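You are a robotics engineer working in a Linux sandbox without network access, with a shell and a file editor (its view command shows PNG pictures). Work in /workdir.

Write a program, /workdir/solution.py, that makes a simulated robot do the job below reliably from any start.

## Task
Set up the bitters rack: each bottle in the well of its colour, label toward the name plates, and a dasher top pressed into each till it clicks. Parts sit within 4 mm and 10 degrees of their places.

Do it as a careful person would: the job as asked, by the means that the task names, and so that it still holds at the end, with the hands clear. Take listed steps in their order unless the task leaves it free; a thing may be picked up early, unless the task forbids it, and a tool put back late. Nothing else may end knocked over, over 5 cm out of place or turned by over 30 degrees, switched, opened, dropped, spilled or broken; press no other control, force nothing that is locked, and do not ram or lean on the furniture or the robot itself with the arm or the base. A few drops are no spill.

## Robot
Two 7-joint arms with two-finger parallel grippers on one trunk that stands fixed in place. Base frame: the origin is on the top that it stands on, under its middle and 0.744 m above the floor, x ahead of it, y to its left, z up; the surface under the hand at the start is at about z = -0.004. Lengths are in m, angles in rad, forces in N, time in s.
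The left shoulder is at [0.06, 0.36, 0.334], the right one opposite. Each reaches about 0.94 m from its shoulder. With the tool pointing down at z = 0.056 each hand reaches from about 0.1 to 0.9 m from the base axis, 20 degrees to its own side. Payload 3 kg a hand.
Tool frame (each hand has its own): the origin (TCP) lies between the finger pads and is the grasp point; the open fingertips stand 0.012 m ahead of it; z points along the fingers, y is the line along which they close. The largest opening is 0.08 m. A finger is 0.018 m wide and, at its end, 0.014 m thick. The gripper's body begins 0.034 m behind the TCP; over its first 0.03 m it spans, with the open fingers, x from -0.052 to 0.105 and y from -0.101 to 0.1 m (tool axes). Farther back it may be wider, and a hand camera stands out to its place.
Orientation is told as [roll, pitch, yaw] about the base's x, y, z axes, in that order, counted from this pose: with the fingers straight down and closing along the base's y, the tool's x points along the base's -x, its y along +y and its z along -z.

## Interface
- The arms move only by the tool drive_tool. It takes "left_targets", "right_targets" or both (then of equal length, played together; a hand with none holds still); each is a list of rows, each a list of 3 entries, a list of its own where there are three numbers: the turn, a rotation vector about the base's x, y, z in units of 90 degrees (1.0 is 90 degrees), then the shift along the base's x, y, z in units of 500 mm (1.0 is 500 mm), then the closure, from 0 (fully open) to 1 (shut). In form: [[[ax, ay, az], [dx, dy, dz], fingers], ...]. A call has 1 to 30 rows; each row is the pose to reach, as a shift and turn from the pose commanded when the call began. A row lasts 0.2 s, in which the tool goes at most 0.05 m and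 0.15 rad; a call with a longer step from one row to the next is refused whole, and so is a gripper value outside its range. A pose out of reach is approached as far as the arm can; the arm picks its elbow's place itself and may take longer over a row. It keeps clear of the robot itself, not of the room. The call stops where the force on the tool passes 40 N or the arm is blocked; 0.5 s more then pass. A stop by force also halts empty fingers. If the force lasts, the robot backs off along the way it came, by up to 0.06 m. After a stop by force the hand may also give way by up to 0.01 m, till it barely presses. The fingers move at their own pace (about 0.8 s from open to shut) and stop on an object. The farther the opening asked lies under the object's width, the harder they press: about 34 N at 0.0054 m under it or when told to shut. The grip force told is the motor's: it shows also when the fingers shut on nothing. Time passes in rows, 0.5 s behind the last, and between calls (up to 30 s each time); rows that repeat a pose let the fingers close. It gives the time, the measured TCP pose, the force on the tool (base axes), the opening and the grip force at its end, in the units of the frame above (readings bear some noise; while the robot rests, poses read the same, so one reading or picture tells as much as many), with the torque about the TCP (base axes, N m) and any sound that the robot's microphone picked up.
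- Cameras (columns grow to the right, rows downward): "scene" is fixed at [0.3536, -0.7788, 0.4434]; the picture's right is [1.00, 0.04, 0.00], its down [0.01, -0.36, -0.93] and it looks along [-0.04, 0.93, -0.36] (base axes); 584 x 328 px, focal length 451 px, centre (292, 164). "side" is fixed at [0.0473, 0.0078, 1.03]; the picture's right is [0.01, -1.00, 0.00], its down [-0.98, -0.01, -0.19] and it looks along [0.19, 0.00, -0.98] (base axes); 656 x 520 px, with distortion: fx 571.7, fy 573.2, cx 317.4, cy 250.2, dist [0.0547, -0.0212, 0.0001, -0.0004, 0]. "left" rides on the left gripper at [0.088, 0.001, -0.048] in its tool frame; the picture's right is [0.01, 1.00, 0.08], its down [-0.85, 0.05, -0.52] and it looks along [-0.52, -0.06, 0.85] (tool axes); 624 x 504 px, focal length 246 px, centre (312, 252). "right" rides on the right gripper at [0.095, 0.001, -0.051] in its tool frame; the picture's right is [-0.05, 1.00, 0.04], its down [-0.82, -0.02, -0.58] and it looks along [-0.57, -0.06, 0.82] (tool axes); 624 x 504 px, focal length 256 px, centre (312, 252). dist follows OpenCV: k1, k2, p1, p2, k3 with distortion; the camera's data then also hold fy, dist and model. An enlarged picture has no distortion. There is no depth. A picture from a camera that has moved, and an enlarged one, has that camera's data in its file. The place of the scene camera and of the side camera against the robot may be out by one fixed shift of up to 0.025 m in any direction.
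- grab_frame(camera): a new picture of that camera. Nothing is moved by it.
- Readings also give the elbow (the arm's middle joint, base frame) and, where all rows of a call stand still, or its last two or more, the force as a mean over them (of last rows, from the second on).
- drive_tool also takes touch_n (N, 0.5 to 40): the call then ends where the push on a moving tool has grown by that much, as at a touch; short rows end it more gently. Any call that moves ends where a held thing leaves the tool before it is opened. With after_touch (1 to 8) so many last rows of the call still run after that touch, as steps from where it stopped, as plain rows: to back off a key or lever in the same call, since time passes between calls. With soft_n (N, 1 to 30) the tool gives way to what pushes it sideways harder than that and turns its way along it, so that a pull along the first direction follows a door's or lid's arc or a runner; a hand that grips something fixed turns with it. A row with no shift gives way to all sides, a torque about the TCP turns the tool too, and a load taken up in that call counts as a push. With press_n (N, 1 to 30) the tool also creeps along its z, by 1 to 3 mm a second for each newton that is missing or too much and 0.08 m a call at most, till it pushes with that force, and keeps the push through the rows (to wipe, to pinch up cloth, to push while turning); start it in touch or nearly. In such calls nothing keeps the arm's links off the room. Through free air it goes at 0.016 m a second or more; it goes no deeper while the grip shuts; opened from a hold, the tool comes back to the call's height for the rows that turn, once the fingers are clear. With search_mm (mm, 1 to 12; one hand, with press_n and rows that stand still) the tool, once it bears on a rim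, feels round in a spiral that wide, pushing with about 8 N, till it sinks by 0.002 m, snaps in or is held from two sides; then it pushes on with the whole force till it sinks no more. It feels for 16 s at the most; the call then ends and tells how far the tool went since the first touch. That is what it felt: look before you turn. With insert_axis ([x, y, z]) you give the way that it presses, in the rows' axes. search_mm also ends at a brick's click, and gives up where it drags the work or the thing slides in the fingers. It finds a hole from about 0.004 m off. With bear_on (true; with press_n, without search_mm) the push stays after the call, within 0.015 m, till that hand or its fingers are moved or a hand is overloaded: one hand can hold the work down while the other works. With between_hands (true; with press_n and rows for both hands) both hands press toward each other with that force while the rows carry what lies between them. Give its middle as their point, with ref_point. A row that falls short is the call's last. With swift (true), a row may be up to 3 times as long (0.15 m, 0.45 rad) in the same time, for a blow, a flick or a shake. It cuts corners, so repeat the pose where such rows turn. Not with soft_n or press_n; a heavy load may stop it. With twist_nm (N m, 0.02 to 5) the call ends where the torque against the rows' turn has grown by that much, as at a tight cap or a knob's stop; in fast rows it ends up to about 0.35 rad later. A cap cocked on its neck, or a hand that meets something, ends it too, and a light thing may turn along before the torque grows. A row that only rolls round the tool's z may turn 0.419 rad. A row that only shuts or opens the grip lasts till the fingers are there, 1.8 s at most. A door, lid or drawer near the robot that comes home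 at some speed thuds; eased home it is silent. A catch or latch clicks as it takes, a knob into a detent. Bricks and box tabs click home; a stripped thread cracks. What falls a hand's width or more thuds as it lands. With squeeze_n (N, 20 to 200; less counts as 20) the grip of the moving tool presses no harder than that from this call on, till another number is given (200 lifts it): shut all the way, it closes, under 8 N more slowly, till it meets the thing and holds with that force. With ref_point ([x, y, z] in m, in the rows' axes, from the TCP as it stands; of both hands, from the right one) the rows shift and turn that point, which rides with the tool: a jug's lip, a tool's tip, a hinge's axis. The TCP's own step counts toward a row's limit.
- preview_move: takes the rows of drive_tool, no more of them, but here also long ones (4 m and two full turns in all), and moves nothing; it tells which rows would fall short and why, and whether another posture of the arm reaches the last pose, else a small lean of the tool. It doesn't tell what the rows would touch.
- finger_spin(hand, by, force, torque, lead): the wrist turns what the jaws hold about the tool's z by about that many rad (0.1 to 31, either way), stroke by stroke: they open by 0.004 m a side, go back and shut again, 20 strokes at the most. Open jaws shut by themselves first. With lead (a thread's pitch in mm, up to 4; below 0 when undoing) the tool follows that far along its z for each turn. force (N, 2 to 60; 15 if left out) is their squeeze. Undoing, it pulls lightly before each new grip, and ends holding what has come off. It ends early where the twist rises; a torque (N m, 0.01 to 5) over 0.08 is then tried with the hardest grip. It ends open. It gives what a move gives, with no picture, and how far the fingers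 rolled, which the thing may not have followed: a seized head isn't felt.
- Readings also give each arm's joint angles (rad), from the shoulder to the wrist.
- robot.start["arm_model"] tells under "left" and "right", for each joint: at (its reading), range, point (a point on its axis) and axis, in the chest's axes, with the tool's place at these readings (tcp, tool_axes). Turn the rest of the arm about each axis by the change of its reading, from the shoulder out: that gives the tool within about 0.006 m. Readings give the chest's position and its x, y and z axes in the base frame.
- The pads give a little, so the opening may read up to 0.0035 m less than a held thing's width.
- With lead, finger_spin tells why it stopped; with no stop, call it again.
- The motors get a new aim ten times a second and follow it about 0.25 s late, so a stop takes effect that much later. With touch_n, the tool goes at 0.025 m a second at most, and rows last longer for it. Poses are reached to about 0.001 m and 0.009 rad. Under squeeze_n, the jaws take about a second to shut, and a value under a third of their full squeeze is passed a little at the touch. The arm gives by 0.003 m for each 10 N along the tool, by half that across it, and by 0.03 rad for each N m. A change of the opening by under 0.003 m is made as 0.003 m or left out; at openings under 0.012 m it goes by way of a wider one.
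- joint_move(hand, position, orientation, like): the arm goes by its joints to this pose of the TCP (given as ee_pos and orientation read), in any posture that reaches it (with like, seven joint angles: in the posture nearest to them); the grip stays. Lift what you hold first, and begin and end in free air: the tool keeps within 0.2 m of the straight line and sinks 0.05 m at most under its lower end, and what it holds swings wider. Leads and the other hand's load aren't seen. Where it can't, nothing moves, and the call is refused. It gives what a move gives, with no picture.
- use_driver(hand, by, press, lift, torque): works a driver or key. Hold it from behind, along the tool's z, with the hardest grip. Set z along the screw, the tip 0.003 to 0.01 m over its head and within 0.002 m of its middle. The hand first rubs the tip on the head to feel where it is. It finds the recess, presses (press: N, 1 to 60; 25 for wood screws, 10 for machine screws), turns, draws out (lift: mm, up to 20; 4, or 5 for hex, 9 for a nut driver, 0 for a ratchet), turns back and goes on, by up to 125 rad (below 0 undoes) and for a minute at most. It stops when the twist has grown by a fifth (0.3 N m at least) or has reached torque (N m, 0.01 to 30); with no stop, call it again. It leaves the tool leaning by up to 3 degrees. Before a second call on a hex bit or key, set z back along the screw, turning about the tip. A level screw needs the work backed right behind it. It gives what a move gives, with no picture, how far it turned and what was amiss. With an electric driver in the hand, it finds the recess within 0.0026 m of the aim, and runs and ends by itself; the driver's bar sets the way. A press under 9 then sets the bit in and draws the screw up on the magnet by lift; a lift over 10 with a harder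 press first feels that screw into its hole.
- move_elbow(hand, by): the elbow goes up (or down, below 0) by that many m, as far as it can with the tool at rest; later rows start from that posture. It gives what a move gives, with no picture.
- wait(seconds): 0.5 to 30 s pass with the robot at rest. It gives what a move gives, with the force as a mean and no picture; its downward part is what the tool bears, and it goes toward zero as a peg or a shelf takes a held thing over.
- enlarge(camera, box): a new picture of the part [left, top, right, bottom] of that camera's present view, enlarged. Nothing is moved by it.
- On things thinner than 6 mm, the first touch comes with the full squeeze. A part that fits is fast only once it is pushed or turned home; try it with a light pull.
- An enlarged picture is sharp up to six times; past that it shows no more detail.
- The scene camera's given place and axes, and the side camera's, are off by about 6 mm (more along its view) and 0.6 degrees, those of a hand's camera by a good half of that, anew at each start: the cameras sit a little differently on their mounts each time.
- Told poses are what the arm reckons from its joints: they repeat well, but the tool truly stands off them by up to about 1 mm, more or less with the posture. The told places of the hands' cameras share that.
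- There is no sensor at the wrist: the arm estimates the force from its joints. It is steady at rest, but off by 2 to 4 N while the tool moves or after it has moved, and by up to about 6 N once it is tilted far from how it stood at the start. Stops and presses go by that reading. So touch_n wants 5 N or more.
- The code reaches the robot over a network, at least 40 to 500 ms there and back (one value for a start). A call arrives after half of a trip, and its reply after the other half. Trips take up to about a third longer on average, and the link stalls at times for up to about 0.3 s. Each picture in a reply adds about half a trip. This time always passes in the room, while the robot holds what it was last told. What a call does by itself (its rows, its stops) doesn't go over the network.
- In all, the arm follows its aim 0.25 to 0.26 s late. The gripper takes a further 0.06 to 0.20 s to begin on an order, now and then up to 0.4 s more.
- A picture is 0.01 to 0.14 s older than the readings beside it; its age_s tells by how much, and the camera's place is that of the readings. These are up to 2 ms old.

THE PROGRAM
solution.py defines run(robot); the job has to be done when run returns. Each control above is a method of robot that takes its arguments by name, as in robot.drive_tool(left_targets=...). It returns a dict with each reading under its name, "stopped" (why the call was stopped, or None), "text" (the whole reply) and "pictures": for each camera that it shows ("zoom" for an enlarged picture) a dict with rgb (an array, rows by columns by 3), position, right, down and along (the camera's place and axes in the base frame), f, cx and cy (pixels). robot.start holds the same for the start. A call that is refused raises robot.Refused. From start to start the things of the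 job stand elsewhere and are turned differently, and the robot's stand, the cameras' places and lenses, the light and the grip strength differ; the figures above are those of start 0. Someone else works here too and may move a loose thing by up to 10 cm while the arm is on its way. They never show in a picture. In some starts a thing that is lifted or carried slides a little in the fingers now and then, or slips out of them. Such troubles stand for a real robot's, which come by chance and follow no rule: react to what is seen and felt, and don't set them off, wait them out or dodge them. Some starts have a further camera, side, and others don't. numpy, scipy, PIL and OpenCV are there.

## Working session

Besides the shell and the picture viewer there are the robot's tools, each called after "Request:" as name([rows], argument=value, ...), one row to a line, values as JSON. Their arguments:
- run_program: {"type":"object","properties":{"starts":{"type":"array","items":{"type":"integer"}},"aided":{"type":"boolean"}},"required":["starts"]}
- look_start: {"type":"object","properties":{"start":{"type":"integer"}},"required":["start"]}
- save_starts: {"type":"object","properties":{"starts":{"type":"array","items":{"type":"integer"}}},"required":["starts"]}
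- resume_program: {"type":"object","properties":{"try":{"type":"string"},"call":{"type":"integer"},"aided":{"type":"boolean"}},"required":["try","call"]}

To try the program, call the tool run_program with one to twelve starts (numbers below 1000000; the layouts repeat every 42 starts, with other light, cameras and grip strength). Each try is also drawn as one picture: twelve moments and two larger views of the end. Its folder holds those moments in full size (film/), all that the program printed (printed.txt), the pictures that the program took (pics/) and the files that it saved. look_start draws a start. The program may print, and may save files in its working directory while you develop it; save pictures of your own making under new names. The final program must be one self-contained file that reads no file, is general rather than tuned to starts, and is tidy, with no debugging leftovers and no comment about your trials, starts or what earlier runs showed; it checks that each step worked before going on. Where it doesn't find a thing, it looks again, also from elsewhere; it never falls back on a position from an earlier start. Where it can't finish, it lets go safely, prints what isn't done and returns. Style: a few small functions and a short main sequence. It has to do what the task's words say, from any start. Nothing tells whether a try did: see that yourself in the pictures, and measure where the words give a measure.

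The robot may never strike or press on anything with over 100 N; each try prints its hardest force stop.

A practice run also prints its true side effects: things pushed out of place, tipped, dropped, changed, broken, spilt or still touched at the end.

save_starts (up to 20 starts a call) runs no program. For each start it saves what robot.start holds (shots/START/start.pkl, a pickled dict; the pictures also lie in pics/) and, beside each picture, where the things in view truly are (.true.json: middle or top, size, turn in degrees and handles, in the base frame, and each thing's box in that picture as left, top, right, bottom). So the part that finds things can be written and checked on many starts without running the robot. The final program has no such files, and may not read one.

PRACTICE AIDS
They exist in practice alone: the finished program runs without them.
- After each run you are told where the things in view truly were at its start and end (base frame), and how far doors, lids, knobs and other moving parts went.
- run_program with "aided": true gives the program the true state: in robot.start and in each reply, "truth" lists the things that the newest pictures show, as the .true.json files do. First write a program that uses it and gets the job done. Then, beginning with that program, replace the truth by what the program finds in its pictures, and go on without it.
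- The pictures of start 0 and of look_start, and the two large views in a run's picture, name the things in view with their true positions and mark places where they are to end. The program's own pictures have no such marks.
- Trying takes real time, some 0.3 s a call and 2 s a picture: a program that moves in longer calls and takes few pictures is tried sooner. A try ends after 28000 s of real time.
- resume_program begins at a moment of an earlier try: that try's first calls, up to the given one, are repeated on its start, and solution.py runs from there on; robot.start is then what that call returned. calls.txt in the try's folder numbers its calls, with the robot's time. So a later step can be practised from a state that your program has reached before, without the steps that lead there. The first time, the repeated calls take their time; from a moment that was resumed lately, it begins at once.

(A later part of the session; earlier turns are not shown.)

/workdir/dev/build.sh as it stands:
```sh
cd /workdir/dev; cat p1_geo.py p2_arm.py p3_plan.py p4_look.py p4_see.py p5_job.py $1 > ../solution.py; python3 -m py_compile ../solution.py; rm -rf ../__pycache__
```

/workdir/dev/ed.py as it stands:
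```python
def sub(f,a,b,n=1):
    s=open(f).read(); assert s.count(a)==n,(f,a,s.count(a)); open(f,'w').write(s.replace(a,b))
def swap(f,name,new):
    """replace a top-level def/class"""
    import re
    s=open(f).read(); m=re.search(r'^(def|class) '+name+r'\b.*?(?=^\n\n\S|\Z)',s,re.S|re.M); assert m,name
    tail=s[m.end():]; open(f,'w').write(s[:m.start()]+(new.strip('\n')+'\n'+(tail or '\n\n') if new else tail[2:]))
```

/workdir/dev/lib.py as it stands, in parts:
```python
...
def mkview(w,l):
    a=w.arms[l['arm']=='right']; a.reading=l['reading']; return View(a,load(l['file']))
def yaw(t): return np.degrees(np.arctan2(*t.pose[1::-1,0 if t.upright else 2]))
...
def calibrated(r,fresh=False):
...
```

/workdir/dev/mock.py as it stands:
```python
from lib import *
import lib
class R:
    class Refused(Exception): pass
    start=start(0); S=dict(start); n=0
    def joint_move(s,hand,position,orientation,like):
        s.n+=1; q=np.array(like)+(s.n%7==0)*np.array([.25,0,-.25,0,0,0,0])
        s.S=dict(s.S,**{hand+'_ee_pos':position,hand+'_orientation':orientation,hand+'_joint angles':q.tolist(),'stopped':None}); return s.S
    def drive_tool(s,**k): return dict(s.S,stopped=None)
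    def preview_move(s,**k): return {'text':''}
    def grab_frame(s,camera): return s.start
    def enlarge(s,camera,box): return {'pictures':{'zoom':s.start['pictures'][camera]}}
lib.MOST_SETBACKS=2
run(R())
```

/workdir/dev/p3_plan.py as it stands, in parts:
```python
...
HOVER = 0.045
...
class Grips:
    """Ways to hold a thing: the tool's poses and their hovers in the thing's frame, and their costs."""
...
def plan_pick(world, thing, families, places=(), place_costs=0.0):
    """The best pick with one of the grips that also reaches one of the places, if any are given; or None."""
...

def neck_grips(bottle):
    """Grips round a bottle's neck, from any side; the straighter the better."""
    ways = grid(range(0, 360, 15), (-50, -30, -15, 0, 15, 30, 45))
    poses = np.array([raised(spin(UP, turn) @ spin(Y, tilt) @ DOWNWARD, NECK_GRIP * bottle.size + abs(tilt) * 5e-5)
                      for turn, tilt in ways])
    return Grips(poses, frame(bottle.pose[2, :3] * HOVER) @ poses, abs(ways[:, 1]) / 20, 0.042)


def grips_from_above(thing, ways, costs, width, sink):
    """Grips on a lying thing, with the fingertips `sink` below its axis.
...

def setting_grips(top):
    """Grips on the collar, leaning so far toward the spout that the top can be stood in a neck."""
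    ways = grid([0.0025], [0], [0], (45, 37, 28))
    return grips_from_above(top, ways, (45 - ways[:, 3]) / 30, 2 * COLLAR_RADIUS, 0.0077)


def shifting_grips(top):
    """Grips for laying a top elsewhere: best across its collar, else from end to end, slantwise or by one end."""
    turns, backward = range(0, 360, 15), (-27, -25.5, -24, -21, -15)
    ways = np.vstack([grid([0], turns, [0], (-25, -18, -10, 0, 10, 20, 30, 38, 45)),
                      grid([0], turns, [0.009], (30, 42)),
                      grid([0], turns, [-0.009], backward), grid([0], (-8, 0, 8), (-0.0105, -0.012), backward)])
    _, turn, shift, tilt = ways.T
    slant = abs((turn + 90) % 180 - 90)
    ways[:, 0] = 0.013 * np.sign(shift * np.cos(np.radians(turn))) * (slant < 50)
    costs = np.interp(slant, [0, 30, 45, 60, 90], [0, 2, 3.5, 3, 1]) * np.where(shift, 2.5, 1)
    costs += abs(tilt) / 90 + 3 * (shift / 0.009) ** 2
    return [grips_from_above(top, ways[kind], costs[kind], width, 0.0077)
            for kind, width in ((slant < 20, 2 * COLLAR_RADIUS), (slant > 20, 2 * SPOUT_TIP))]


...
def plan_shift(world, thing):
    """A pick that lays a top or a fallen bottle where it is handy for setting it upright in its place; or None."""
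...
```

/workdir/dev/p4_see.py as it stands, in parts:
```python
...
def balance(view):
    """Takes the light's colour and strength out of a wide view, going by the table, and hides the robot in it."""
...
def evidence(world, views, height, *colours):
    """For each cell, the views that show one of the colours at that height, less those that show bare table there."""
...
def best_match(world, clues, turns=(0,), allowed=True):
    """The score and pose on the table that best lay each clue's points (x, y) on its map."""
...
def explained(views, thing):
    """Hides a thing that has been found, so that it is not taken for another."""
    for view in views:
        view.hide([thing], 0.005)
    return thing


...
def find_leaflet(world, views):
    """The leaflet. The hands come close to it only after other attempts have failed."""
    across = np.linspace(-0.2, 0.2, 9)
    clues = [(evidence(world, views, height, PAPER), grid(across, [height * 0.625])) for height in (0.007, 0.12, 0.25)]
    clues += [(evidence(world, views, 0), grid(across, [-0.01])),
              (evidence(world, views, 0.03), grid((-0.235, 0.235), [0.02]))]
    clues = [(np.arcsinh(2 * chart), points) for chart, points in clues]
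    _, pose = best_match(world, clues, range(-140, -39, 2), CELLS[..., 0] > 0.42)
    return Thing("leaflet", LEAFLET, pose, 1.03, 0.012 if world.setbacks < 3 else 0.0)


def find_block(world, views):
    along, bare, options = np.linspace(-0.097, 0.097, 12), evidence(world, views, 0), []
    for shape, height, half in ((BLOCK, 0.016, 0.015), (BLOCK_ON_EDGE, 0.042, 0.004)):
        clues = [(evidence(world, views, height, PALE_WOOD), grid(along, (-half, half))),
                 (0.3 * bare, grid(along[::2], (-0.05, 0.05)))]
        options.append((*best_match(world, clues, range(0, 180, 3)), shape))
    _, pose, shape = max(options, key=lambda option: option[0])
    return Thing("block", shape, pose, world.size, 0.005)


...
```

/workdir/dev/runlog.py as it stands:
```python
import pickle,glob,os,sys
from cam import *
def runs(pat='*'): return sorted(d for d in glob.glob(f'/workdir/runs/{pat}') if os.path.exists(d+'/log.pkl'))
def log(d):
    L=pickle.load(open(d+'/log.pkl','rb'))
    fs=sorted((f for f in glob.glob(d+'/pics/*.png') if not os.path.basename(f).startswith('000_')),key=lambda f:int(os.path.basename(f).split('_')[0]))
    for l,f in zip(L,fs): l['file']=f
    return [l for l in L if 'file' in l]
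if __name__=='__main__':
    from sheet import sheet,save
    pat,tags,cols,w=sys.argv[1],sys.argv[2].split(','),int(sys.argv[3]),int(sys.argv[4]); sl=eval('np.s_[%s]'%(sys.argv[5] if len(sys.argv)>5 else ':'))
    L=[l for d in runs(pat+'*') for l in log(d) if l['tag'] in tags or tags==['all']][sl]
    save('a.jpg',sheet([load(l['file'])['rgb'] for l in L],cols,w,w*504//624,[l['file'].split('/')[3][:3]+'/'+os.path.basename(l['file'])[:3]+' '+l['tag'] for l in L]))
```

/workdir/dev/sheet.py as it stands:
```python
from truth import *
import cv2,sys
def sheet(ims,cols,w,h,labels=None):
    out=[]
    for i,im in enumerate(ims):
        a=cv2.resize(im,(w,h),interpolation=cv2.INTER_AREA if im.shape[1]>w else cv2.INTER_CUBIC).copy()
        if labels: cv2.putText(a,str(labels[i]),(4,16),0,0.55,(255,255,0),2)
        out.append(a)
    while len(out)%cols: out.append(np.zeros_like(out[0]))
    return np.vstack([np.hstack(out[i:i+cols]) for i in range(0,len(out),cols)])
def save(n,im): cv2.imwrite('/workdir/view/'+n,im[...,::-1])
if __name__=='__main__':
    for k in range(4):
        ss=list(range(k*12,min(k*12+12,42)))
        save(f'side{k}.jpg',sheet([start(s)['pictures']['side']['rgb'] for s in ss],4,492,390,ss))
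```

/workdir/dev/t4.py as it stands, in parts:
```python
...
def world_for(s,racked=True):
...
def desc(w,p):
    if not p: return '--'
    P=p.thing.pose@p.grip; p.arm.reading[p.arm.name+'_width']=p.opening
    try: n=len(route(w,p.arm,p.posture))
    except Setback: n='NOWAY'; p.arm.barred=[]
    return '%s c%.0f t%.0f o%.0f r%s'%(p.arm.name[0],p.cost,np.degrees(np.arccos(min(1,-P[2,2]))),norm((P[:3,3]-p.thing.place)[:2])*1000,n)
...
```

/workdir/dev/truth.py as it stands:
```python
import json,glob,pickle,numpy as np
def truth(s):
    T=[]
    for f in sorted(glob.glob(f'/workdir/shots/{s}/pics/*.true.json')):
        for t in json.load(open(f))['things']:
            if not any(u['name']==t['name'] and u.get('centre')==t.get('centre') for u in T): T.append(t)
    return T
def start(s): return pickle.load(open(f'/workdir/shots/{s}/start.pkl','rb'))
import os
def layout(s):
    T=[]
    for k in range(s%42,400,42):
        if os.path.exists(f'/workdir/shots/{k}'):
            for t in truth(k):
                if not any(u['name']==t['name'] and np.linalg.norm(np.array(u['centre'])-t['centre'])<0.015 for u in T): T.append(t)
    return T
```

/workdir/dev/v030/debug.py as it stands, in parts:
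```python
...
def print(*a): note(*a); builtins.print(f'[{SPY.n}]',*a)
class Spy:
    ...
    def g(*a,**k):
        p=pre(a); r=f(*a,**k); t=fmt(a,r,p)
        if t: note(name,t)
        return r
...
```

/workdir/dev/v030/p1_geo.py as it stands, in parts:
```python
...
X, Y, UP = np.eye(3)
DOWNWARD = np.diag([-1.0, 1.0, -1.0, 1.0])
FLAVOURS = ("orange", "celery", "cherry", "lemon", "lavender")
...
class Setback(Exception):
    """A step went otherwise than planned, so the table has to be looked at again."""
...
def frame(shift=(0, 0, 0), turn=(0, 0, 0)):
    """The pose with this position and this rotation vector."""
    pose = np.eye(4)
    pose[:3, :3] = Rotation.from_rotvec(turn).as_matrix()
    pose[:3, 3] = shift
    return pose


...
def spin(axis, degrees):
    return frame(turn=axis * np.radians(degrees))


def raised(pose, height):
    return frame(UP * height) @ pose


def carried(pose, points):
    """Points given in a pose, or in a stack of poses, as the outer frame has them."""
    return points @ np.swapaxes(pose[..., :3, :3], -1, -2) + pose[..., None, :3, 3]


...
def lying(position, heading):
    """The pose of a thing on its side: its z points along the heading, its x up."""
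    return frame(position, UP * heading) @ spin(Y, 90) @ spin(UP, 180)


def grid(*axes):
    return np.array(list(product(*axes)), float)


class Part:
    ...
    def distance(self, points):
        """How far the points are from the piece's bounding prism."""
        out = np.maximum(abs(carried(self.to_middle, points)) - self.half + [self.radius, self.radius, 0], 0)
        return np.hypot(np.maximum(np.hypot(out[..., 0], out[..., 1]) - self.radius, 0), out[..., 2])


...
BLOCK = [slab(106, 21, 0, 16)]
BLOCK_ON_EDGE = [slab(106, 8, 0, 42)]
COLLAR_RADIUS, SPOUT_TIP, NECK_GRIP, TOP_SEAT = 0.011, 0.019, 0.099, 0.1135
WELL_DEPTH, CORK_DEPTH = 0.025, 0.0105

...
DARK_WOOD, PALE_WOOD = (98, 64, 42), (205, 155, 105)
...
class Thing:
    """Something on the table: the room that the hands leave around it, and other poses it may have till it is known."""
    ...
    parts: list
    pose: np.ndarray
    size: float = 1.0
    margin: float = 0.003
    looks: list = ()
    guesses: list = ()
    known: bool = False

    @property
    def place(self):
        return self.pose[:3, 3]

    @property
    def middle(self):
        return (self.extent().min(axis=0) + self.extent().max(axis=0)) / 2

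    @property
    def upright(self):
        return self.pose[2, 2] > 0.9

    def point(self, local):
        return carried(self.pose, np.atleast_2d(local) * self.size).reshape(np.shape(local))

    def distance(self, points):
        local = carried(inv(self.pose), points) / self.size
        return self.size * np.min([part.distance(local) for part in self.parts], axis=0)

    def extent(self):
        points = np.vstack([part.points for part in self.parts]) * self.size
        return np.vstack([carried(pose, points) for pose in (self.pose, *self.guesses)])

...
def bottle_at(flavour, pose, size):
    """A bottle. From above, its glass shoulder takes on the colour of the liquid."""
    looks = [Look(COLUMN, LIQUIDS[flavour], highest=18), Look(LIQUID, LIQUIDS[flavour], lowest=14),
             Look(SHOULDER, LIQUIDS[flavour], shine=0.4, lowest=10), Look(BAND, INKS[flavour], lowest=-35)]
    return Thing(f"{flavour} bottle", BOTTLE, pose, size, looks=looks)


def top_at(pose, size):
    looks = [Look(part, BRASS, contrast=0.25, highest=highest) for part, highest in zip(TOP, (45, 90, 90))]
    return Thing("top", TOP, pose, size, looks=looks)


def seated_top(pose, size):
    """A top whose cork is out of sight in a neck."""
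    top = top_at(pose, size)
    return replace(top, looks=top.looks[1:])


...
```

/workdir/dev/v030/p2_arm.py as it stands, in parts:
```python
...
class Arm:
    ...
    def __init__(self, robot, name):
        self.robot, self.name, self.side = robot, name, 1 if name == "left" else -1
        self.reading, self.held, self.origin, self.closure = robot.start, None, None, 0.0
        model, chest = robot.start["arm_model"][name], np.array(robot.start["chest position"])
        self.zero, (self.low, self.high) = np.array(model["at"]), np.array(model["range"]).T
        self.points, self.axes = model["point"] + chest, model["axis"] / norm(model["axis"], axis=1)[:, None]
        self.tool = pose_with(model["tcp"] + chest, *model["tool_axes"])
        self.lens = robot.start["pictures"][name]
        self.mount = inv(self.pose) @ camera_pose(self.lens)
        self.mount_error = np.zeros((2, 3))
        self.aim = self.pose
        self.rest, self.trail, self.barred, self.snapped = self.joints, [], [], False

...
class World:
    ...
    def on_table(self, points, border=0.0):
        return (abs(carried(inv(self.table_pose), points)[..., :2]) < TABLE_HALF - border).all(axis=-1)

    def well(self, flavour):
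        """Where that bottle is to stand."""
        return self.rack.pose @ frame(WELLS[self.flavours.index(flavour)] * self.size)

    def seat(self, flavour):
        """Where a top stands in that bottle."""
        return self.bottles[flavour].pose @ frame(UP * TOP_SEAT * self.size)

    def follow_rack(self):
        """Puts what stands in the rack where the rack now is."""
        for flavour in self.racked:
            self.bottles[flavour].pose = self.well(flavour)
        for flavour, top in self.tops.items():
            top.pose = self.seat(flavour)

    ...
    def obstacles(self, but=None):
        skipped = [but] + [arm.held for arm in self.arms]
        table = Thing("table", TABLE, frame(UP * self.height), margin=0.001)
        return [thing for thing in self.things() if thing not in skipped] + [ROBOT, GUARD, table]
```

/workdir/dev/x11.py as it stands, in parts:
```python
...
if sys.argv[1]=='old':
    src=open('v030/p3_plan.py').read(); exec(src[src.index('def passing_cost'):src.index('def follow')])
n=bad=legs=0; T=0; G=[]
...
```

View /workdir/view/a.jpg

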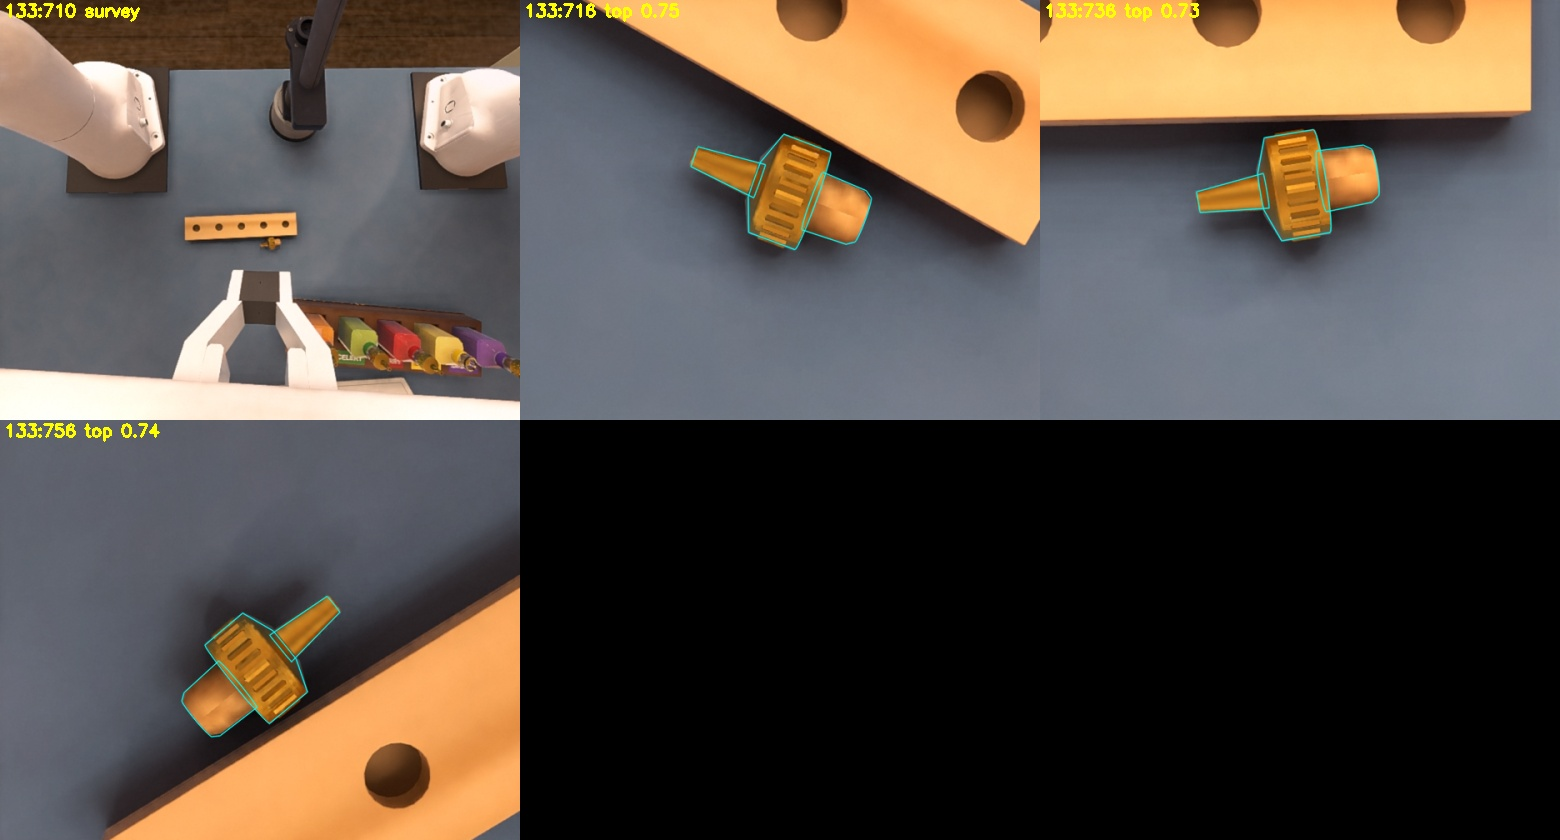

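```bash
cd /workdir/dev && cat lib.py t4.py ed.py | cut -c1-220; cat u14.py | cut -c1-200; cat t8.py | cut -c1-200
```

```text
import sys,time,os
for f in ('p1_geo','p2_arm','p3_plan','p4_look','p4_see','p5_job'): exec(compile(open(f'/workdir/dev/{f}.py').read(),f'/workdir/dev/{f}.py','exec'))
from truth import layout,start
from runlog import log,runs,load
from sheet import sheet,save
np.set_printoptions(precision=2,suppress=True,linewidth=200)
def blank(s=0):
    class R: pass
    R.start=start(s); return World([Arm(R,'left'),Arm(R,'right')],[])
def mkview(w,l):
    a=w.arms[l['arm']=='right']; a.reading=l['reading']; return View(a,load(l['file']))
def yaw(t): return np.degrees(np.arctan2(*t.pose[1::-1,0 if t.upright else 2]))
def centre(t): return t.point(UP*(.052 if t.parts is BOTTLE else 0)+Y*(.1 if t.parts is LEAFLET else 0))
def err(t,T,mod=360):
    c=[u for u in T if t.name.split()[0] in u['name']]
    if not c: return np.full(3,np.nan)
    u=min(c,key=lambda u:norm(u['centre']-centre(t))); return np.r_[(centre(t)-u['centre'])[:2]*1000,(yaw(t)-u['yaw']+mod/2)%mod-mod/2]
def draw(view,things,edges=True):
    im=view.rgb.copy(); im[np.isnan(view.tones[...,0])]//=2
    for t in things:
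        for p in [k.part for k in t.looks] or t.parts[:1]:
            cv2.polylines(im,[np.int32(cv2.convexHull(np.float32(view.project(t.point(p.points))))*8)],True,(0,255,255),1,cv2.LINE_AA,3)
        if edges and t.looks:
            e=find_edges(view,t,.0025)
            for p,k in zip(e[2],e[3]): cv2.circle(im,tuple(np.int32(p.round()).tolist()),2,(255,255,255) if k>.5 else (0,0,0),-1)
    return im
import pickle
def calibrated(r,fresh=False):
    L=log(r); w=blank(); f=r+'/cal.pkl'
    if os.path.exists(f) and not fresh:
        P,s,E=pickle.load(open(f,'rb')); w.rack=Thing('rack',RACK,P,s,looks=[Look(p,INKS[k],.9) for p,k in zip(PLATES,FLAVOURS)])
        for a,e in zip(w.arms,E): a.mount_error=e
        return w,L
    V=[mkview(w,l) for l in [l for l in L if l['tag']=='survey'][:6]]; chart_table(w,V); C=[mkview(w,l) for l in L if l['tag']=='calib']
    for v in V: balance(v)
    for v in V+C: v.hide([v.hand]).hide(w.bottles.values(),.008)
    calibrate(w,V+C); pickle.dump((w.rack.pose,w.size,[a.mount_error for a in w.arms]),open(f,'wb')); return w,L
def from_t(t,s):
    c=np.array(t['centre']); y=np.radians(t['yaw'])
    if t['name']=='dasher top': return top_at(lying(c,y) if t['tilt']>60 else frame(c),s)
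    return bottle_at(t['name'].split()[0],frame(c-UP*.052*s,UP*y),s)
def picture(v,P): return cv2.remap(v.rgb,np.float32(v.project(P)),None,cv2.INTER_LINEAR)
def central(v,T,name,near=None):
    c=[t for t in T if name in t['name']]
    if near is not None: 
        c=[t for t in c if norm(t['centre']-near)<.04]; return min(c,key=lambda t:norm(t['centre']-near)) if c else None
    return min(c,key=lambda t:norm(v.project(np.array([t['centre']]))[0]-np.array(v.rgb.shape[1::-1])/2)) if c else None
def cases(pat,tags,most=4):
    """yield (run,world,log entry,view,truth) ; at most `most` views per thing and place"""
    for r in sum((runs(p+'*') for p in pat.split(',')),[]):
        w,L=calibrated(r); n={}
        for l in L:
            if l['tag'] not in tags.split(',') or not l['truth']: continue
            b='bottle' in l['name']; u=central(None,l['truth'],l['name'].split()[0] if b else 'dasher top',l['guess'][:3]@[0,0,.052*b,1])
            if u is None: continue
            k=(l['tag'],u['name'],tuple(np.round(u['centre'],2))); n[k]=n.get(k,0)+1
            if n[k]>most: continue
            v=mkview(w,l); t=from_t(u,w.size); eye=v.told[None,:3,3]
            others=[from_t(o,w.size) for o in l['truth'] if o is not u and ('bottle' in o['name'] or 'top' in o['name'])]
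            v.others=[o for o in others if o.distance(eye)<t.distance(eye)]
            yield r,w,l,v,u
from lib import *
def world_for(s,racked=True):
    w=blank(); T=layout(s); u=[u for u in T if 'rack' in u['name']][0]; sz=u['size'][0]/.35; h=u['foot_top_z'][0]
    at=lambda u:frame([*u['centre'][:2],h],UP*np.radians(u['yaw']))
    w.rack=Thing('rack',RACK,at(u),sz)
    for a in w.arms:
        eye,target=np.multiply(LOOKOUTS[-1],[1,a.side,1]); a.rest=a.solve(lookout(a,eye,target,Y)[None],np.array([[-0.1,-0.3,0,2,0,1.8,-0.1]]))[0][0]
    f=f'/workdir/dev/tables/{s%42}.pkl'; w.table_pose=pickle.load(open(f,'rb')) if os.path.exists(f) else frame([.35,0,0]); w.fixtures=[walls_at(w.table_pose)]; widen_rests(w)
    for a in w.arms: a.reading=dict(a.reading); a.reading[a.name+'_joint angles']=a.rest
    for u in T:
        if 'bottle' in u['name']: w.bottles[u['name'].split()[0]]=from_t(u,sz)
        if 'top' in u['name']: w.loose_tops.append(from_t(u,sz))
        if 'leaf' in u['name']: w.fixtures.append(Thing('leaflet',LEAFLET,at(u)@frame(-Y*.1),1.03,.012))
        if 'block' in u['name']: w.fixtures.append(Thing('block',BLOCK if u['centre'][2]-h<.012 else BLOCK_ON_EDGE,at(u),sz,.005))
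    if racked: w.bottles={f:bottle_at(f,w.well(f),sz) for f in FLAVOURS}; w.racked=set(FLAVOURS)
    return w
def desc(w,p):
    if not p: return '--'
    P=p.thing.pose@p.grip; p.arm.reading[p.arm.name+'_width']=p.opening
    try: n=len(route(w,p.arm,p.posture))
    except Setback: n='NOWAY'; p.arm.barred=[]
    return '%s c%.0f t%.0f o%.0f r%s'%(p.arm.name[0],p.cost,np.degrees(np.arccos(min(1,-P[2,2]))),norm((P[:3,3]-p.thing.place)[:2])*1000,n)
if __name__=='__main__':
  for s,c in ((9,(.08,-.014)),(12,(.121,-.248)),(8,(.125,-.241)),(13,(.164,-.424)),(21,(.024,-.213)),(23,(.098,-.242)),(24,(.098,-.462)),(33,(.158,-.259)))[int(sys.argv[1])::2]:
    w=world_for(s); t=min(w.loose_tops,key=lambda t:norm(t.place[:2]-c)); w.loose_tops=[t]; P=t.pose; o=[]; t0=time.time()
    for k in (0,45,90,135):
        t.pose=P@spin(X,k); o.append(desc(w,plan_pick(w,t,shifting_grips(t))))
    print(s,o,'%.0fs'%(time.time()-t0))
def sub(f,a,b,n=1):
    s=open(f).read(); assert s.count(a)==n,(f,a,s.count(a)); open(f,'w').write(s.replace(a,b))
def swap(f,name,new):
    """replace a top-level def/class"""
    import re
    s=open(f).read(); m=re.search(r'^(def|class) '+name+r'\b.*?(?=^\n\n\S|\Z)',s,re.S|re.M); assert m,name
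    tail=s[m.end():]; open(f,'w').write(s[:m.start()]+(new.strip('\n')+'\n'+(tail or '\n\n') if new else tail[2:]))
from lib import *
S=[]
for r,w,l,v,u in cases('022','bottle',1):
    t=from_t(u,w.size)
    if t.place[2]-w.height<.008: continue
    top=seated_top(t.pose@frame(UP*TOP_SEAT*w.size),w.size); p=top.place.copy(); s=locate(v.hide([v.hand]),top,spread=NUDGED); S.append((round(float(np.nan_to_num(s)),2),round(float(norm(top.place-p)*
print(len(S),sorted(S)[::-1][:12])
from t4 import *
R=np.random.default_rng(int(sys.argv[2])); mode=sys.argv[1]; out=[]
for s in range(int(sys.argv[2])%2,42,2):
    if mode=='b':
        w=world_for(s,False); F=list(w.bottles); k=R.integers(len(F)); w.racked=set(F)-{F[k]}; w.follow_rack(); b=w.bottles[F[k]]; p=b.place.copy()
        for i in range(50):
            h=R.uniform(0,6.3); b.pose=lying(p+UP*.02*w.size,h)@frame(UP*.025)
            if min(o.distance(b.extent()).min() for o in w.obstacles(but=b)[:-2])>0: break
        t0=time.time(); pl=free_places(w,b); g=body_grips(b); a=plan_pick(w,b,[g],pl)
        out.append(f'{s}:'+desc(w,a)+' / '+desc(w,plan_shift(w,b)))
    else:
        w=world_for(s); t=w.loose_tops[R.integers(len(w.loose_tops))]; p=t.place.copy(); w.loose_tops=[t]
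        for i in range(50):
            a=R.uniform(0,6.3); t.pose=lying(p+R.uniform(.05,.1)*np.array([np.cos(a),np.sin(a),0]),R.uniform(0,6.3))
            if min(o.distance(t.extent()).min() for o in w.obstacles(but=t)[:-2])>0.01: break
        for f in FLAVOURS: w.bottles.setdefault(f,bottle_at(f,w.well(f),w.size))
        a=plan_shift(w,t); out.append(f'{s}:'+(desc(w,a) if a else 'NO '+desc(w,plan_pick(w,t,shifting_grips(t)))+str((t.place[:2].round(2),round(yaw(t)),(inv(w.rack.pose)@t.pose)[:2,3].round(3)))))
print(' | '.join(out))
```

```bash
cd /workdir/dev && cat > y1.py <<'EOF'
from t4 import *
wc,L=calibrated('/workdir/runs/031_start133')
S=[l for l in L if l['tag']=='survey']
for k in range(0,len(S),6):
    V=[balance(mkview(wc,l)) for l in S[k:k+6]]
    if k in (0,6,36,42): b=find_block(wc,V); print(S[k]['call'],b.place*1000,yaw(b))
print([u for u in S[-1]['truth'] if 'block' in u['name']], wc.size)
P=[l for l in L if l['call']==716][0]['fits'][0][2]
w=world_for(133%42); 
w.rack=replace(wc.rack); w.bottles={f:bottle_at(f,w.well(f),w.size) for f in FLAVOURS}
w.tops={f:top_at(w.seat(f),w.size) for f in FLAVOURS if f!='lemon'}
w.fixtures=[f for f in w.fixtures if f.name!='block']+[b]
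t=top_at(P,w.size); w.loose_tops=[t]
print(t.place*1000,yaw(t),b.distance(t.extent()).min())
for m in (.005,.002,0,-.002):
    b.margin=m; print(m,desc(w,plan_pick(w,t,shifting_grips(t))),desc(w,plan_shift(w,t)))
EOF
OMP_NUM_THREADS=1 python3 y1.py
```

```text
9 [ 232.   -124.     -5.61] 89.99999999999999
278 [ 232.   -124.     -5.61] 89.99999999999999
702 [ 232.   -124.     -5.61] 89.99999999999999
722 [ 232.   -124.     -5.61] 89.99999999999999
[] 1.0084490827606745
[262.73 -58.77   5.48] -80.36618430102976 0.0
0.005 -- --
0.002 l c14 t15 o9 r2 r c26 t15 o9 r2
0 l c13 t15 o9 r2 l c25 t15 o9 r2
-0.002 l c8 t20 o0 r2 l c20 t30 o0 r2
```

```bash
cd /workdir/dev && cat > y2.py <<'EOF'
from lib import *
def fb(world, views, halves, L, outer, step):
    along, bare, options = np.linspace(-L, L, 12), evidence(world, views, 0), []
    for shape, height, half in ((BLOCK, 0.016, halves[0]), (BLOCK_ON_EDGE, 0.042, halves[1])):
        wood=evidence(world, views, height, PALE_WOOD)
        clues = [(wood, grid(along, (-half, half))),
                 (0.3 * bare, grid(along[::2], (-0.05, 0.05)))]
        if outer: clues.append((-outer*wood, np.r_[grid(along[::2], (-half-.01, half+.01)), grid((-.112,.112),(-half,0,half))]))
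        options.append((*best_match(world, clues, range(0, 180, step)), shape))
    _, pose, shape = max(options, key=lambda option: option[0])
    return Thing("block", shape, pose, world.size, 0.005)
VAR=[((.015,.004),.097,0,3),((.018,.005),.102,0,2),((.016,.004),.1,.4,2)]
E=[]
for r in (runs('028*')+runs('030*')+runs('031*'))[int(sys.argv[1])::2]:
    w,L=calibrated(r); s=int(r.split('start')[1]); u=[u for u in layout(s%42) if 'block' in u['name']]
    if not u: continue
    u=u[0]; V=[balance(mkview(w,l)) for l in [l for l in L if l['tag']=='survey'][:6]]; explained(V,w.rack); w.table_pose=None
    e=[]
    for v in VAR:
        b=fb(w,V,*v); T=frame(u['centre'],UP*np.radians(u['yaw'])); d=carried(inv(T),b.point(np.array([[-.1,0,0],[.1,0,0]])))*1000
        e+=[abs(d[:,1]).max(),abs(d[:,0].mean())]
    print(s,b.parts is BLOCK,np.round(e))
EOF
(OMP_NUM_THREADS=1 timeout 550 python3 y2.py 0 > /tmp/a0 2>&1 & OMP_NUM_THREADS=1 timeout 550 python3 y2.py 1 > /tmp/a1 2>&1; wait); cat /tmp/a0 /tmp/a1
```

```text
110 True [2. 5. 1. 1. 1. 1.]
114 True [4. 1. 0. 1. 0. 1.]
116 True [4. 4. 2. 4. 1. 1.]
120 True [3. 4. 1. 0. 5. 0.]
124 False [0. 3. 0. 3. 3. 2.]
126 True [0. 6. 5. 2. 2. 2.]
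128 True [3. 3. 1. 3. 2. 1.]
109 True [3. 5. 2. 1. 2. 1.]
127 True [4. 8. 1. 0. 1. 0.]
129 True [3. 7. 1. 1. 1. 1.]
131 True [4. 0. 3. 0. 3. 0.]
132 True [4. 3. 2. 2. 4. 3.]
```

```bash
cd /workdir/dev && python3 - <<'EOF'
from ed import *
sub('p4_see.py','np.linspace(-0.097, 0.097, 12)','np.linspace(-0.102, 0.102, 12)')
sub('p4_see.py','((BLOCK, 0.016, 0.015), (BLOCK_ON_EDGE, 0.042, 0.004))','((BLOCK, 0.016, 0.018), (BLOCK_ON_EDGE, 0.042, 0.005))')
sub('p4_see.py','best_match(world, clues, range(0, 180, 3)), shape','best_match(world, clues, range(0, 180, 2)), shape')
sub('p4_see.py','world.size, 0.005)\n','world.size, 0.005 * world.wary)\n')
sub('p4_see.py','''    """The leaflet. The hands come close to it only after other attempts have failed."""\n''','')
sub('p4_see.py','0.012 if world.setbacks < 3 else 0.0)','0.012 * world.wary)')
sub('p2_arm.py','''    @property
    def unracked(self):''','''    @property
    def wary(self):
        """The hands come close to the leaflet and the block only after other attempts have failed."""
        return self.setbacks < 3

    @property
    def unracked(self):''')
swap('p3_plan.py','neck_grips','''
def grips_around(thing, height, tilts, opening):
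    """Grips round an upright thing at that height, from any side; the straighter the better."""
    ways = grid(range(0, 360, 15), tilts)
    poses = np.array([raised(spin(UP, turn) @ spin(Y, tilt) @ DOWNWARD, height * thing.size + abs(tilt) * 5e-5)
                      for turn, tilt in ways])
    return Grips(poses, frame(thing.pose[2, :3] * HOVER) @ poses, abs(ways[:, 1]) / 20, opening)


def neck_grips(bottle):
    return grips_around(bottle, NECK_GRIP, (-50, -30, -15, 0, 15, 30, 45), 0.042)
''')
swap('p3_plan.py','setting_grips','''
def setting_grips(top):
    """Grips on the collar with which the top can be stood in a neck: if it lies, they lean far toward its spout."""
    if top.upright:
        return grips_around(top, COLLAR_GRIP, (-15, 0, 15), 0.036)
    ways = grid([0.0025], [0], [0], (45, 37, 28))
    return grips_from_above(top, ways, (45 - ways[:, 3]) / 30, 2 * COLLAR_RADIUS, 0.0077)
''')
sub('p1_geo.py','''COLLAR_RADIUS, SPOUT_TIP, NECK_GRIP, TOP_SEAT = 0.011, 0.019, 0.099, 0.1135
WELL_DEPTH, CORK_DEPTH = 0.025, 0.0105''','''COLLAR_RADIUS, SPOUT_TIP, TOP_SEAT, WELL_DEPTH, CORK_DEPTH = 0.011, 0.019, 0.1135, 0.025, 0.0105
NECK_GRIP, COLLAR_GRIP = 0.099, 0.0045''')
sub('p3_plan.py','''                      grid([0], turns, [0.009], (30, 42)),
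''','''                      grid([0], turns, [0.009], (30, 42)),
                      grid([0], (78, 90, 102, 258, 270, 282), (-0.005, 0.005), (-12, 0, 15)),
''')
EOF
cat > y3.py <<'EOF'
from t4 import *
R=np.random.default_rng(int(sys.argv[1])); out=[]
for s in range(int(sys.argv[1])%2,42,2):
    w=world_for(s); t=w.loose_tops[0]; w.loose_tops=[t]; z=t.place[2]
    w.tops={f:top_at(w.seat(f),w.size) for f in FLAVOURS[:4]}
    for f in w.fixtures:
        if f.name!='walls': f.margin=0.0
    for name in sys.argv[2].split(','):
        ob=[o for o in w.obstacles(t) if o.name==name]
        if not ob: continue
        ob=ob[0]
        for i in range(200):
            P=np.c_[R.uniform([0.05,-.5],[.75,.5],(3000,2)),np.full(3000,z)]; d=ob.distance(P); P=P[(d>.0115)&(d<.015)&w.on_table(P,.02)]
            if not len(P): continue
            p=P[0]; g=[ob.distance((p+1e-3*e)[None])[0]-ob.distance(p[None])[0] for e in (X,Y)]
            if name=='leaflet' and carried(inv(ob.pose),p[None])[0,1]>0: continue
            t.pose=lying(p,np.arctan2(g[1],g[0])+R.choice([-1,1])*np.pi/2+R.uniform(-.35,.35))
            if min(o.distance(t.extent()).min() for o in w.obstacles(but=t)[:-2])>0: break
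        a=plan_pick(w,t,shifting_grips(t))
        print(s,name,desc(w,a),'' if a else (t.place[:2].round(2),round(yaw(t)),(inv(w.rack.pose)@t.pose)[:2,3].round(3)),flush=True)
EOF
(OMP_NUM_THREADS=1 timeout 550 python3 y3.py 0 rack,block,leaflet,robot > /tmp/a0 2>&1 & OMP_NUM_THREADS=1 timeout 550 python3 y3.py 1 rack,block,leaflet,robot > /tmp/a1 2>&1; wait); cat /tmp/a0 /tmp/a1 | sort -k2,2 -s | awk '{printf "%s | ", $0} END {print ""}' | sed 's/array//g'
```

```text
0 block l c7 t10 o0 r2  | 2 block r c6 t20 o0 r2  | 6 block l c7 t20 o0 r2  | 8 block l c5 t20 o0 r2  | 10 block l c7 t10 o0 r2  | 12 block r c8 t10 o0 r2  | 14 block r c6 t20 o0 r2  | 16 block r c6 t0 o0 r2  | 18 block r c5 t10 o0 r2  | 26 block l c7 t30 o0 r2  | 30 block r c9 t38 o0 r1  | 32 block r c7 t0 o0 r2  | 36 block r c9 t10 o0 r2  | 40 block l c7 t0 o0 r2  | 1 block -- (([0.32, 0.01]), -89, ([ 0.14, -0.07])) | 3 block l c5 t10 o0 r2  | 5 block l c9 t0 o0 r2  | 9 block l c6 t20 o0 r2  | 11 block l c11 t18 o0 r2  | 15 block r c6 t30 o0 r1  | 17 block l c10 t0 o0 r2  | 21 block l c8 t0 o0 r2  | 25 block r c10 t10 o0 r3  | 0 leaflet -- (([ 0.47, -0.08]), -109, ([0.04, 0.08])) | 2 leaflet r c9 t10 o0 r2  | 4 leaflet -- (([ 0.5, -0.1]), -75, ([0.07, 0.08])) | 6 leaflet -- (([0.52, 0.04]), -79, ([-0.02,  0.1 ])) | 8 leaflet l c10 t0 o5 r2  | 10 leaflet r c4 t25 o0 r1  | 12 leaflet l c10 t0 o5 r2  | 14 leaflet -- (([ 0.49, -0.04]), 84, ([0.15, 0.1 ])) | 16 leaflet -- (([0.57, 0.29]), 100, ([0.03, 0.12])) | 18 leaflet -- (([0.61, 0.16]), 97, ([ 0.06, -0.09])) | 20 leaflet l c8 t10 o0 r2  | 22 leaflet l c11 t30 o0 r2  | 24 leaflet -- (([ 0.54, -0.18]), 96, ([-0.01,  0.12])) | 26 leaflet -- (([ 0.56, -0.11]), 95, ([0.02, 0.1 ])) | 28 leaflet l c9 t30 o0 r2  | 30 leaflet -- (([ 0.54, -0.07]), 85, ([0.08, 0.12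])) | 32 leaflet -- (([0.56, 0.16]), 87, ([-0.11,  0.1 ])) | 34 leaflet -- (([ 0.54, -0.05]), 88, ([-0.03, -0.11])) | 36 leaflet l c10 t0 o0 r2  | 38 leaflet l c23 t15 o21 r2  | 40 leaflet l c8 t30 o0 r2  | 1 leaflet l c27 t30 o9 r2  | 3 leaflet -- (([0.56, 0.1 ]), -76, ([-0.05,  0.14])) | 5 leaflet -- (([ 0.45, -0.32]), -86, ([-0.17, -0.09])) | 7 leaflet r c6 t10 o0 r2  | 9 leaflet -- (([ 0.55, -0.01]), -121, ([0.13, 0.1 ])) | 11 leaflet l c8 t10 o0 r2  | 13 leaflet r c15 t30 o9 r2  | 15 leaflet r c8 t10 o0 r2  | 17 leaflet -- (([ 0.53, -0.21]), -70, ([0.07, 0.11])) | 19 leaflet l c11 t12 o5 r1  | 21 leaflet -- (([0.47, 0.  ]), 105, ([-0.03,  0.1 ])) | 23 leaflet l c13 t30 o0 r2  | 25 leaflet l c13 t0 o5 r2  | 27 leaflet -- (([0.56, 0.15]), -93, ([ 0.09, -0.13])) | 29 leaflet l c10 t30 o0 r2  | 31 leaflet r c13 t30 o0 r2  | 33 leaflet -- (([0.55, 0.06]), 94, ([-0.06,  0.13])) | 35 leaflet -- (([0.62, 0.  ]), -98, ([-0.08, -0.12])) | 37 leaflet -- (([0.54, 0.04]), -87, ([0.  , 0.14])) | 39 leaflet l c8 t10 o0 r2  | 41 leaflet l c11 t30 o0 r2  | 0 rack l c9 t10 o0 r2  | 2 rack l c19 t24 o9 r2  | 4 rack r c6 t18 o0 r1  | 6 rack -- (([0.47, 0.02]), -100, ([0.  , 0.06])) | 8 rack l c19 t25 o9 r3  | 10 rack -- (([ 0.48, -0.07]), -117, ([-0.04,  0.06])) | 12 rack l c18 t15 o9 r2  | 14 rack r c13 t12 o5 r2  | 16 rack -- (([0.5 , 0.34]), -87, ([-0.03,  0.06])) | 18 rack -- (([ 0.58, -0.04]), -110, ([-0.13, -0.06])) | 20 rack -- (([ 0.49, -0.02]), -58, ([ 0.02, -0.06])) | 22 rack l c13 t25 o9 r3  | 24 rack r c12 t10 o0 r2  | 26 rack r c12 t12 o5 r3  | 28 rack r c18 t21 o9 r2  | 30 rack r c15 t21 o9 r3  | 32 rack l c12 t27 o9 r1  | 34 rack l c13 t38 o0 r2  | 36 rack r c18 t21 o9 r2  | 38 rack -- (([0.46, 0.11]), 84, ([ 0.03, -0.07])) | 40 rack r c8 t30 o22 r2  | 1 rack -- (([0.32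, 0.  ]), -94, ([ 0.14, -0.07])) | 3 rack r c13 t12 o5 r2  | 5 rack r c18 t21 o9 r2  | 7 rack -- (([0.51, 0.21]), 68, ([ 0.07, -0.06])) | 9 rack -- (([ 0.51, -0.01]), 85, ([0.13, 0.06])) | 11 rack l c9 t15 o21 r1  | 13 rack r c15 t26 o9 r3  | 15 rack l c18 t15 o22 r1  | 17 rack l c11 t12 o5 r2  | 19 rack l c15 t24 o9 r2  | 21 rack l c13 t10 o0 r2  | 23 rack r c11 t25 o0 r2  | 25 rack r c11 t12 o5 r2  | 27 rack r c9 t12 o5 r1  | 29 rack r c11 t12 o5 r2  | 31 rack l c7 t25 o0 r1  | 33 rack -- (([0.48, 0.08]), -99, ([-0.09,  0.06])) | 35 rack r c14 t21 o9 r2  | 37 rack r c8 t10 o0 r2  | 39 rack l c11 t12 o5 r2  | 41 rack r c9 t42 o22 r1  | 0 robot -- (([0.14, 0.37]), 96, ([-0.32, -0.34])) | 2 robot -- (([0.12, 0.42]), 148, ([0.43, 0.27])) | 4 robot -- (([0.12, 0.42]), -31, ([-0.55, -0.06])) | 6 robot -- (([0.1 , 0.29]), -138, ([-0.23, -0.33])) | 8 robot -- (([0.14, 0.38]), -63, ([0.14, 0.33])) | 10 robot -- (([0.06, 0.03]), -76, ([-0.02, -0.37])) | 12 robot -- (([0.09, 0.28]), 4, ([-0.23, -0.29])) | 14 robot -- (([0.12, 0.3 ]), 61, ([-0.19, -0.26])) | 16 robot -- (([ 0.11, -0.43]), -131, ([ 0.59, -0.53])) | 18 robot -- (([0.06, 0.46]), -14, ([0.35, 0.47])) | 20 robot -- (([0.12, 0.3 ]), 35, ([0.46, 0.15])) | 22 robot -- (([0.08, 0.27]), 96, ([0.41, 0.24])) | 24 robot -- (([ 0.14, -0.34]), 105, ([ 0.07, -0.3 ])) | 26 robot -- (([ 0.06, -0.46]), -6, ([ 0.25, -0.47])) | 28 robot -- (([ 0.09, -0.29]), -26, ([-0.07,  0.33])) | 30 robot -- (([0.08, 0.26]), -132, ([-0.4 , -0.17])) | 32 robot -- (([0.14, 0.37]), -72, ([-0.35, -0.31])) | 34 robot -- (([0.07, 0.  ]), 98, ([0.09, 0.35])) | 36 robot l c22 t24 o21 rNOWAY  | 38 robot -- (([0.14, 0.33]), -109, ([0.28, 0.24])) | 40 robot -- (([ 0.07, -0.47]), -18, ([-0.07,  0.52])) | 1 robot -- (([ 0.05, -0.25]), 164, ([ 0.41, -0.32])) | 3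 robot -- (([ 0.14, -0.33]), -70, ([ 0.48, -0.16])) | 5 robot l c18 t21 o21 r2  | 7 robot -- (([ 0.06, -0.25]), -6, ([-0.45,  0.33])) | 9 robot -- (([0.09, 0.28]), -163, ([-0.13, -0.38])) | 11 robot -- (([0.1 , 0.29]), -146, ([0.22, 0.33])) | 13 robot -- (([0.09, 0.28]), 31, ([-0.22, -0.32])) | 15 robot -- (([ 0.08, -0.27]), -90, ([-0.28, -0.4 ])) | 17 robot -- (([ 0.13, -0.4 ]), 78, ([ 0.12, -0.33])) | 19 robot -- (([0.08, 0.27]), 108, ([-0.18, -0.29])) | 21 robot -- (([ 0.08, -0.27]), -69, ([ 0.35, -0.17])) | 23 robot -- (([0.14, 0.36]), 85, ([-0.4 , -0.25])) | 25 robot -- (([ 0.06, -0.26]), -164, ([ 0.41, -0.26])) | 27 robot -- (([ 0.05, -0.04]), 40, ([-0.25,  0.29])) | 29 robot -- (([0.08, 0.26]), -136, ([-0.3 , -0.29])) | 31 robot -- (([0.1 , 0.29]), 30, ([-0.15, -0.43])) | 33 robot -- (([0.14, 0.39]), -64, ([-0.43, -0.25])) | 35 robot -- (([ 0.14, -0.33]), 103, ([-0.2 ,  0.45])) | 37 robot -- (([ 0.14, -0.39]), -127, ([ 0.4 , -0.31])) | 39 robot -- (([0.07, 0.  ]), 75, ([-0.11,  0.34])) | 41 robot -- (([0.12, 0.31]), -116, ([-0.36, -0.4 ])) | 
```

```bash
cd /workdir/dev && python3 - <<'EOF'
from truth import start
s=start(0)
import numpy as np
def plain(x):
    if isinstance(x,dict): return {k:plain(v) for k,v in x.items()}
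    return x.tolist() if isinstance(x,np.ndarray) else x
open('resume.py','w').write('''
MODEL=%r
_run0=_run; _survey=survey
def survey(world):
    first=not world.rack
    _survey(world)
    if first:
        world.racked=set(FLAVOURS); world.follow_rack()
        for b in world.bottles.values(): b.known,b.guesses,b.margin=True,(),.003
        for f in FLAVOURS:
            if f not in OPEN: world.tops[f]=replace(seated_top(world.seat(f),world.size),known=True)
        world.clicked=set(world.tops)
        raise Setback('resumed')
def _run(robot):
    robot.start=dict(robot.start); print(sorted(k[:20] for k in robot.start))
    robot.start.setdefault('arm_model',MODEL)
    robot.start['pictures']={h:robot.grab_frame(camera=h)['pictures'][h] for h in ('left','right')}
    _run0(robot)
OPEN=['lavender']
'''%plain(s['arm_model']))
EOF
sh build.sh debug.py && OMP_NUM_THREADS=1 timeout 500 python3 mock.py 2>&1 | tail -3; sh build.sh "debug.py resume.py"; grep -n "^52[0-9]\|^51[0-9]" ../runs/031_start132/calls.txt | cut -c1-100; head -5 ../runs/031_start132/calls.txt | cut -c1-120
```

```text
Not done: the lemon bottle has no top clicked in.
Not done: the lavender bottle is not in its well.
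Not done: the lavender bottle has no top clicked in.
510:510 991.5 s drive_tool
511:511 994.1 s drive_tool
512:512 999.1 s joint_move
513:513 1000.2 s joint_move
514:514 1002.4 s joint_move
515:515 1004.2 s joint_move
516:516 1004.5 s grab_frame
517:517 1007.5 s joint_move
518:518 1007.8 s grab_frame
519:519 1010.9 s joint_move
520:520 1011.1 s grab_frame
521:521 1013.4 s joint_move
522:522 1016.0 s joint_move
523:523 1018.2 s joint_move
524:524 1018.5 s grab_frame
525:525 1020.9 s joint_move
526:526 1021.2 s grab_frame
527:527 1023.1 s joint_move
528:528 1023.4 s grab_frame
529:529 1028.6 s joint_move
1 2.1 s drive_tool
2 3.6 s drive_tool
3 5.6 s drive_tool
4 9.2 s drive_tool
5 11.0 s joint_move
```

Request:
resume_program(try="031_start132", call=527, aided=true)

```text
start 132: the program ran to its end; ended at 1205 s after 99 calls; force stops 0; side effects: none; picture: runs/032_start132/film.png
truly, at the start (base frame, m): bitters rack middle [0.413, 0.03, 0.016], turned -95.0 degrees; orange bitters bottle middle [0.411, -0.343, 0.048], turned 103.0 degrees; celery bitters bottle middle [0.099, 0.157, 0.048], turned -172.0 degrees; cherry bitters bottle middle [0.166, -0.197, 0.048], turned -176.0 degrees; lemon bitters bottle middle [0.315, 0.246, 0.048], turned 146.0 degrees; lavender bitters bottle middle [0.239, 0.341, 0.048], turned -78.0 degrees; dasher top middle [0.153, 0.22, 0.008], turned -167.0 degrees; dasher top middle [0.533, -0.2, 0.008], turned -72.0 degrees; dasher top middle [0.263, 0.041, 0.008], turned 72.0 degrees; dasher top middle [0.293, -0.076, 0.008], turned -61.0 degrees; dasher top middle [0.422, -0.223, 0.008], turned -114.0 degrees; leaflet middle [0.639, 0.024, 0.12], turned -74.0 degrees; dasher block middle [0.262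, -0.123, 0.005], turned -74.0 degrees
truly, at the end (base frame, m): bitters rack middle [0.413, 0.03, 0.016], turned -95.0 degrees; orange bitters bottle middle [0.437, 0.163, 0.061], turned -94.0 degrees; celery bitters bottle middle [0.431, 0.096, 0.061], turned -90.0 degrees; cherry bitters bottle middle [0.425, 0.028, 0.061], turned -95.0 degrees; lemon bitters bottle middle [0.42, -0.038, 0.061], turned -95.0 degrees; lavender bitters bottle middle [0.416, -0.104, 0.061], turned -95.0 degrees; dasher top middle [0.431, 0.096, 0.12], turned 55.0 degrees; dasher top middle [0.42, -0.038, 0.12], turned -121.0 degrees; dasher top middle [0.437, 0.163, 0.12], turned 69.0 degrees; dasher top middle [0.416, -0.104, 0.119], turned -180.0 degrees; dasher top middle [0.425, 0.028, 0.119], turned -53.0 degrees
[0] ['arm_model', 'chest axes', 'chest position', 'left_contact_force', 'left_ee_pos', 'left_elbow', 'left_finger_force', 'left_ft_torque', 'left_joint angles', 'left_orientation', 'left_width', 'pictures', 'right_contact_force', 'right_ee_pos', 'right_elbow', 'right_finger_force', 'right_ft_torque', 'right_joint angles', 'right_orientation', 'right_width', 'stopped', 'text', 'time', 'truth']
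[48] Setback: resumed.
[99] real 132 cpu 29
```

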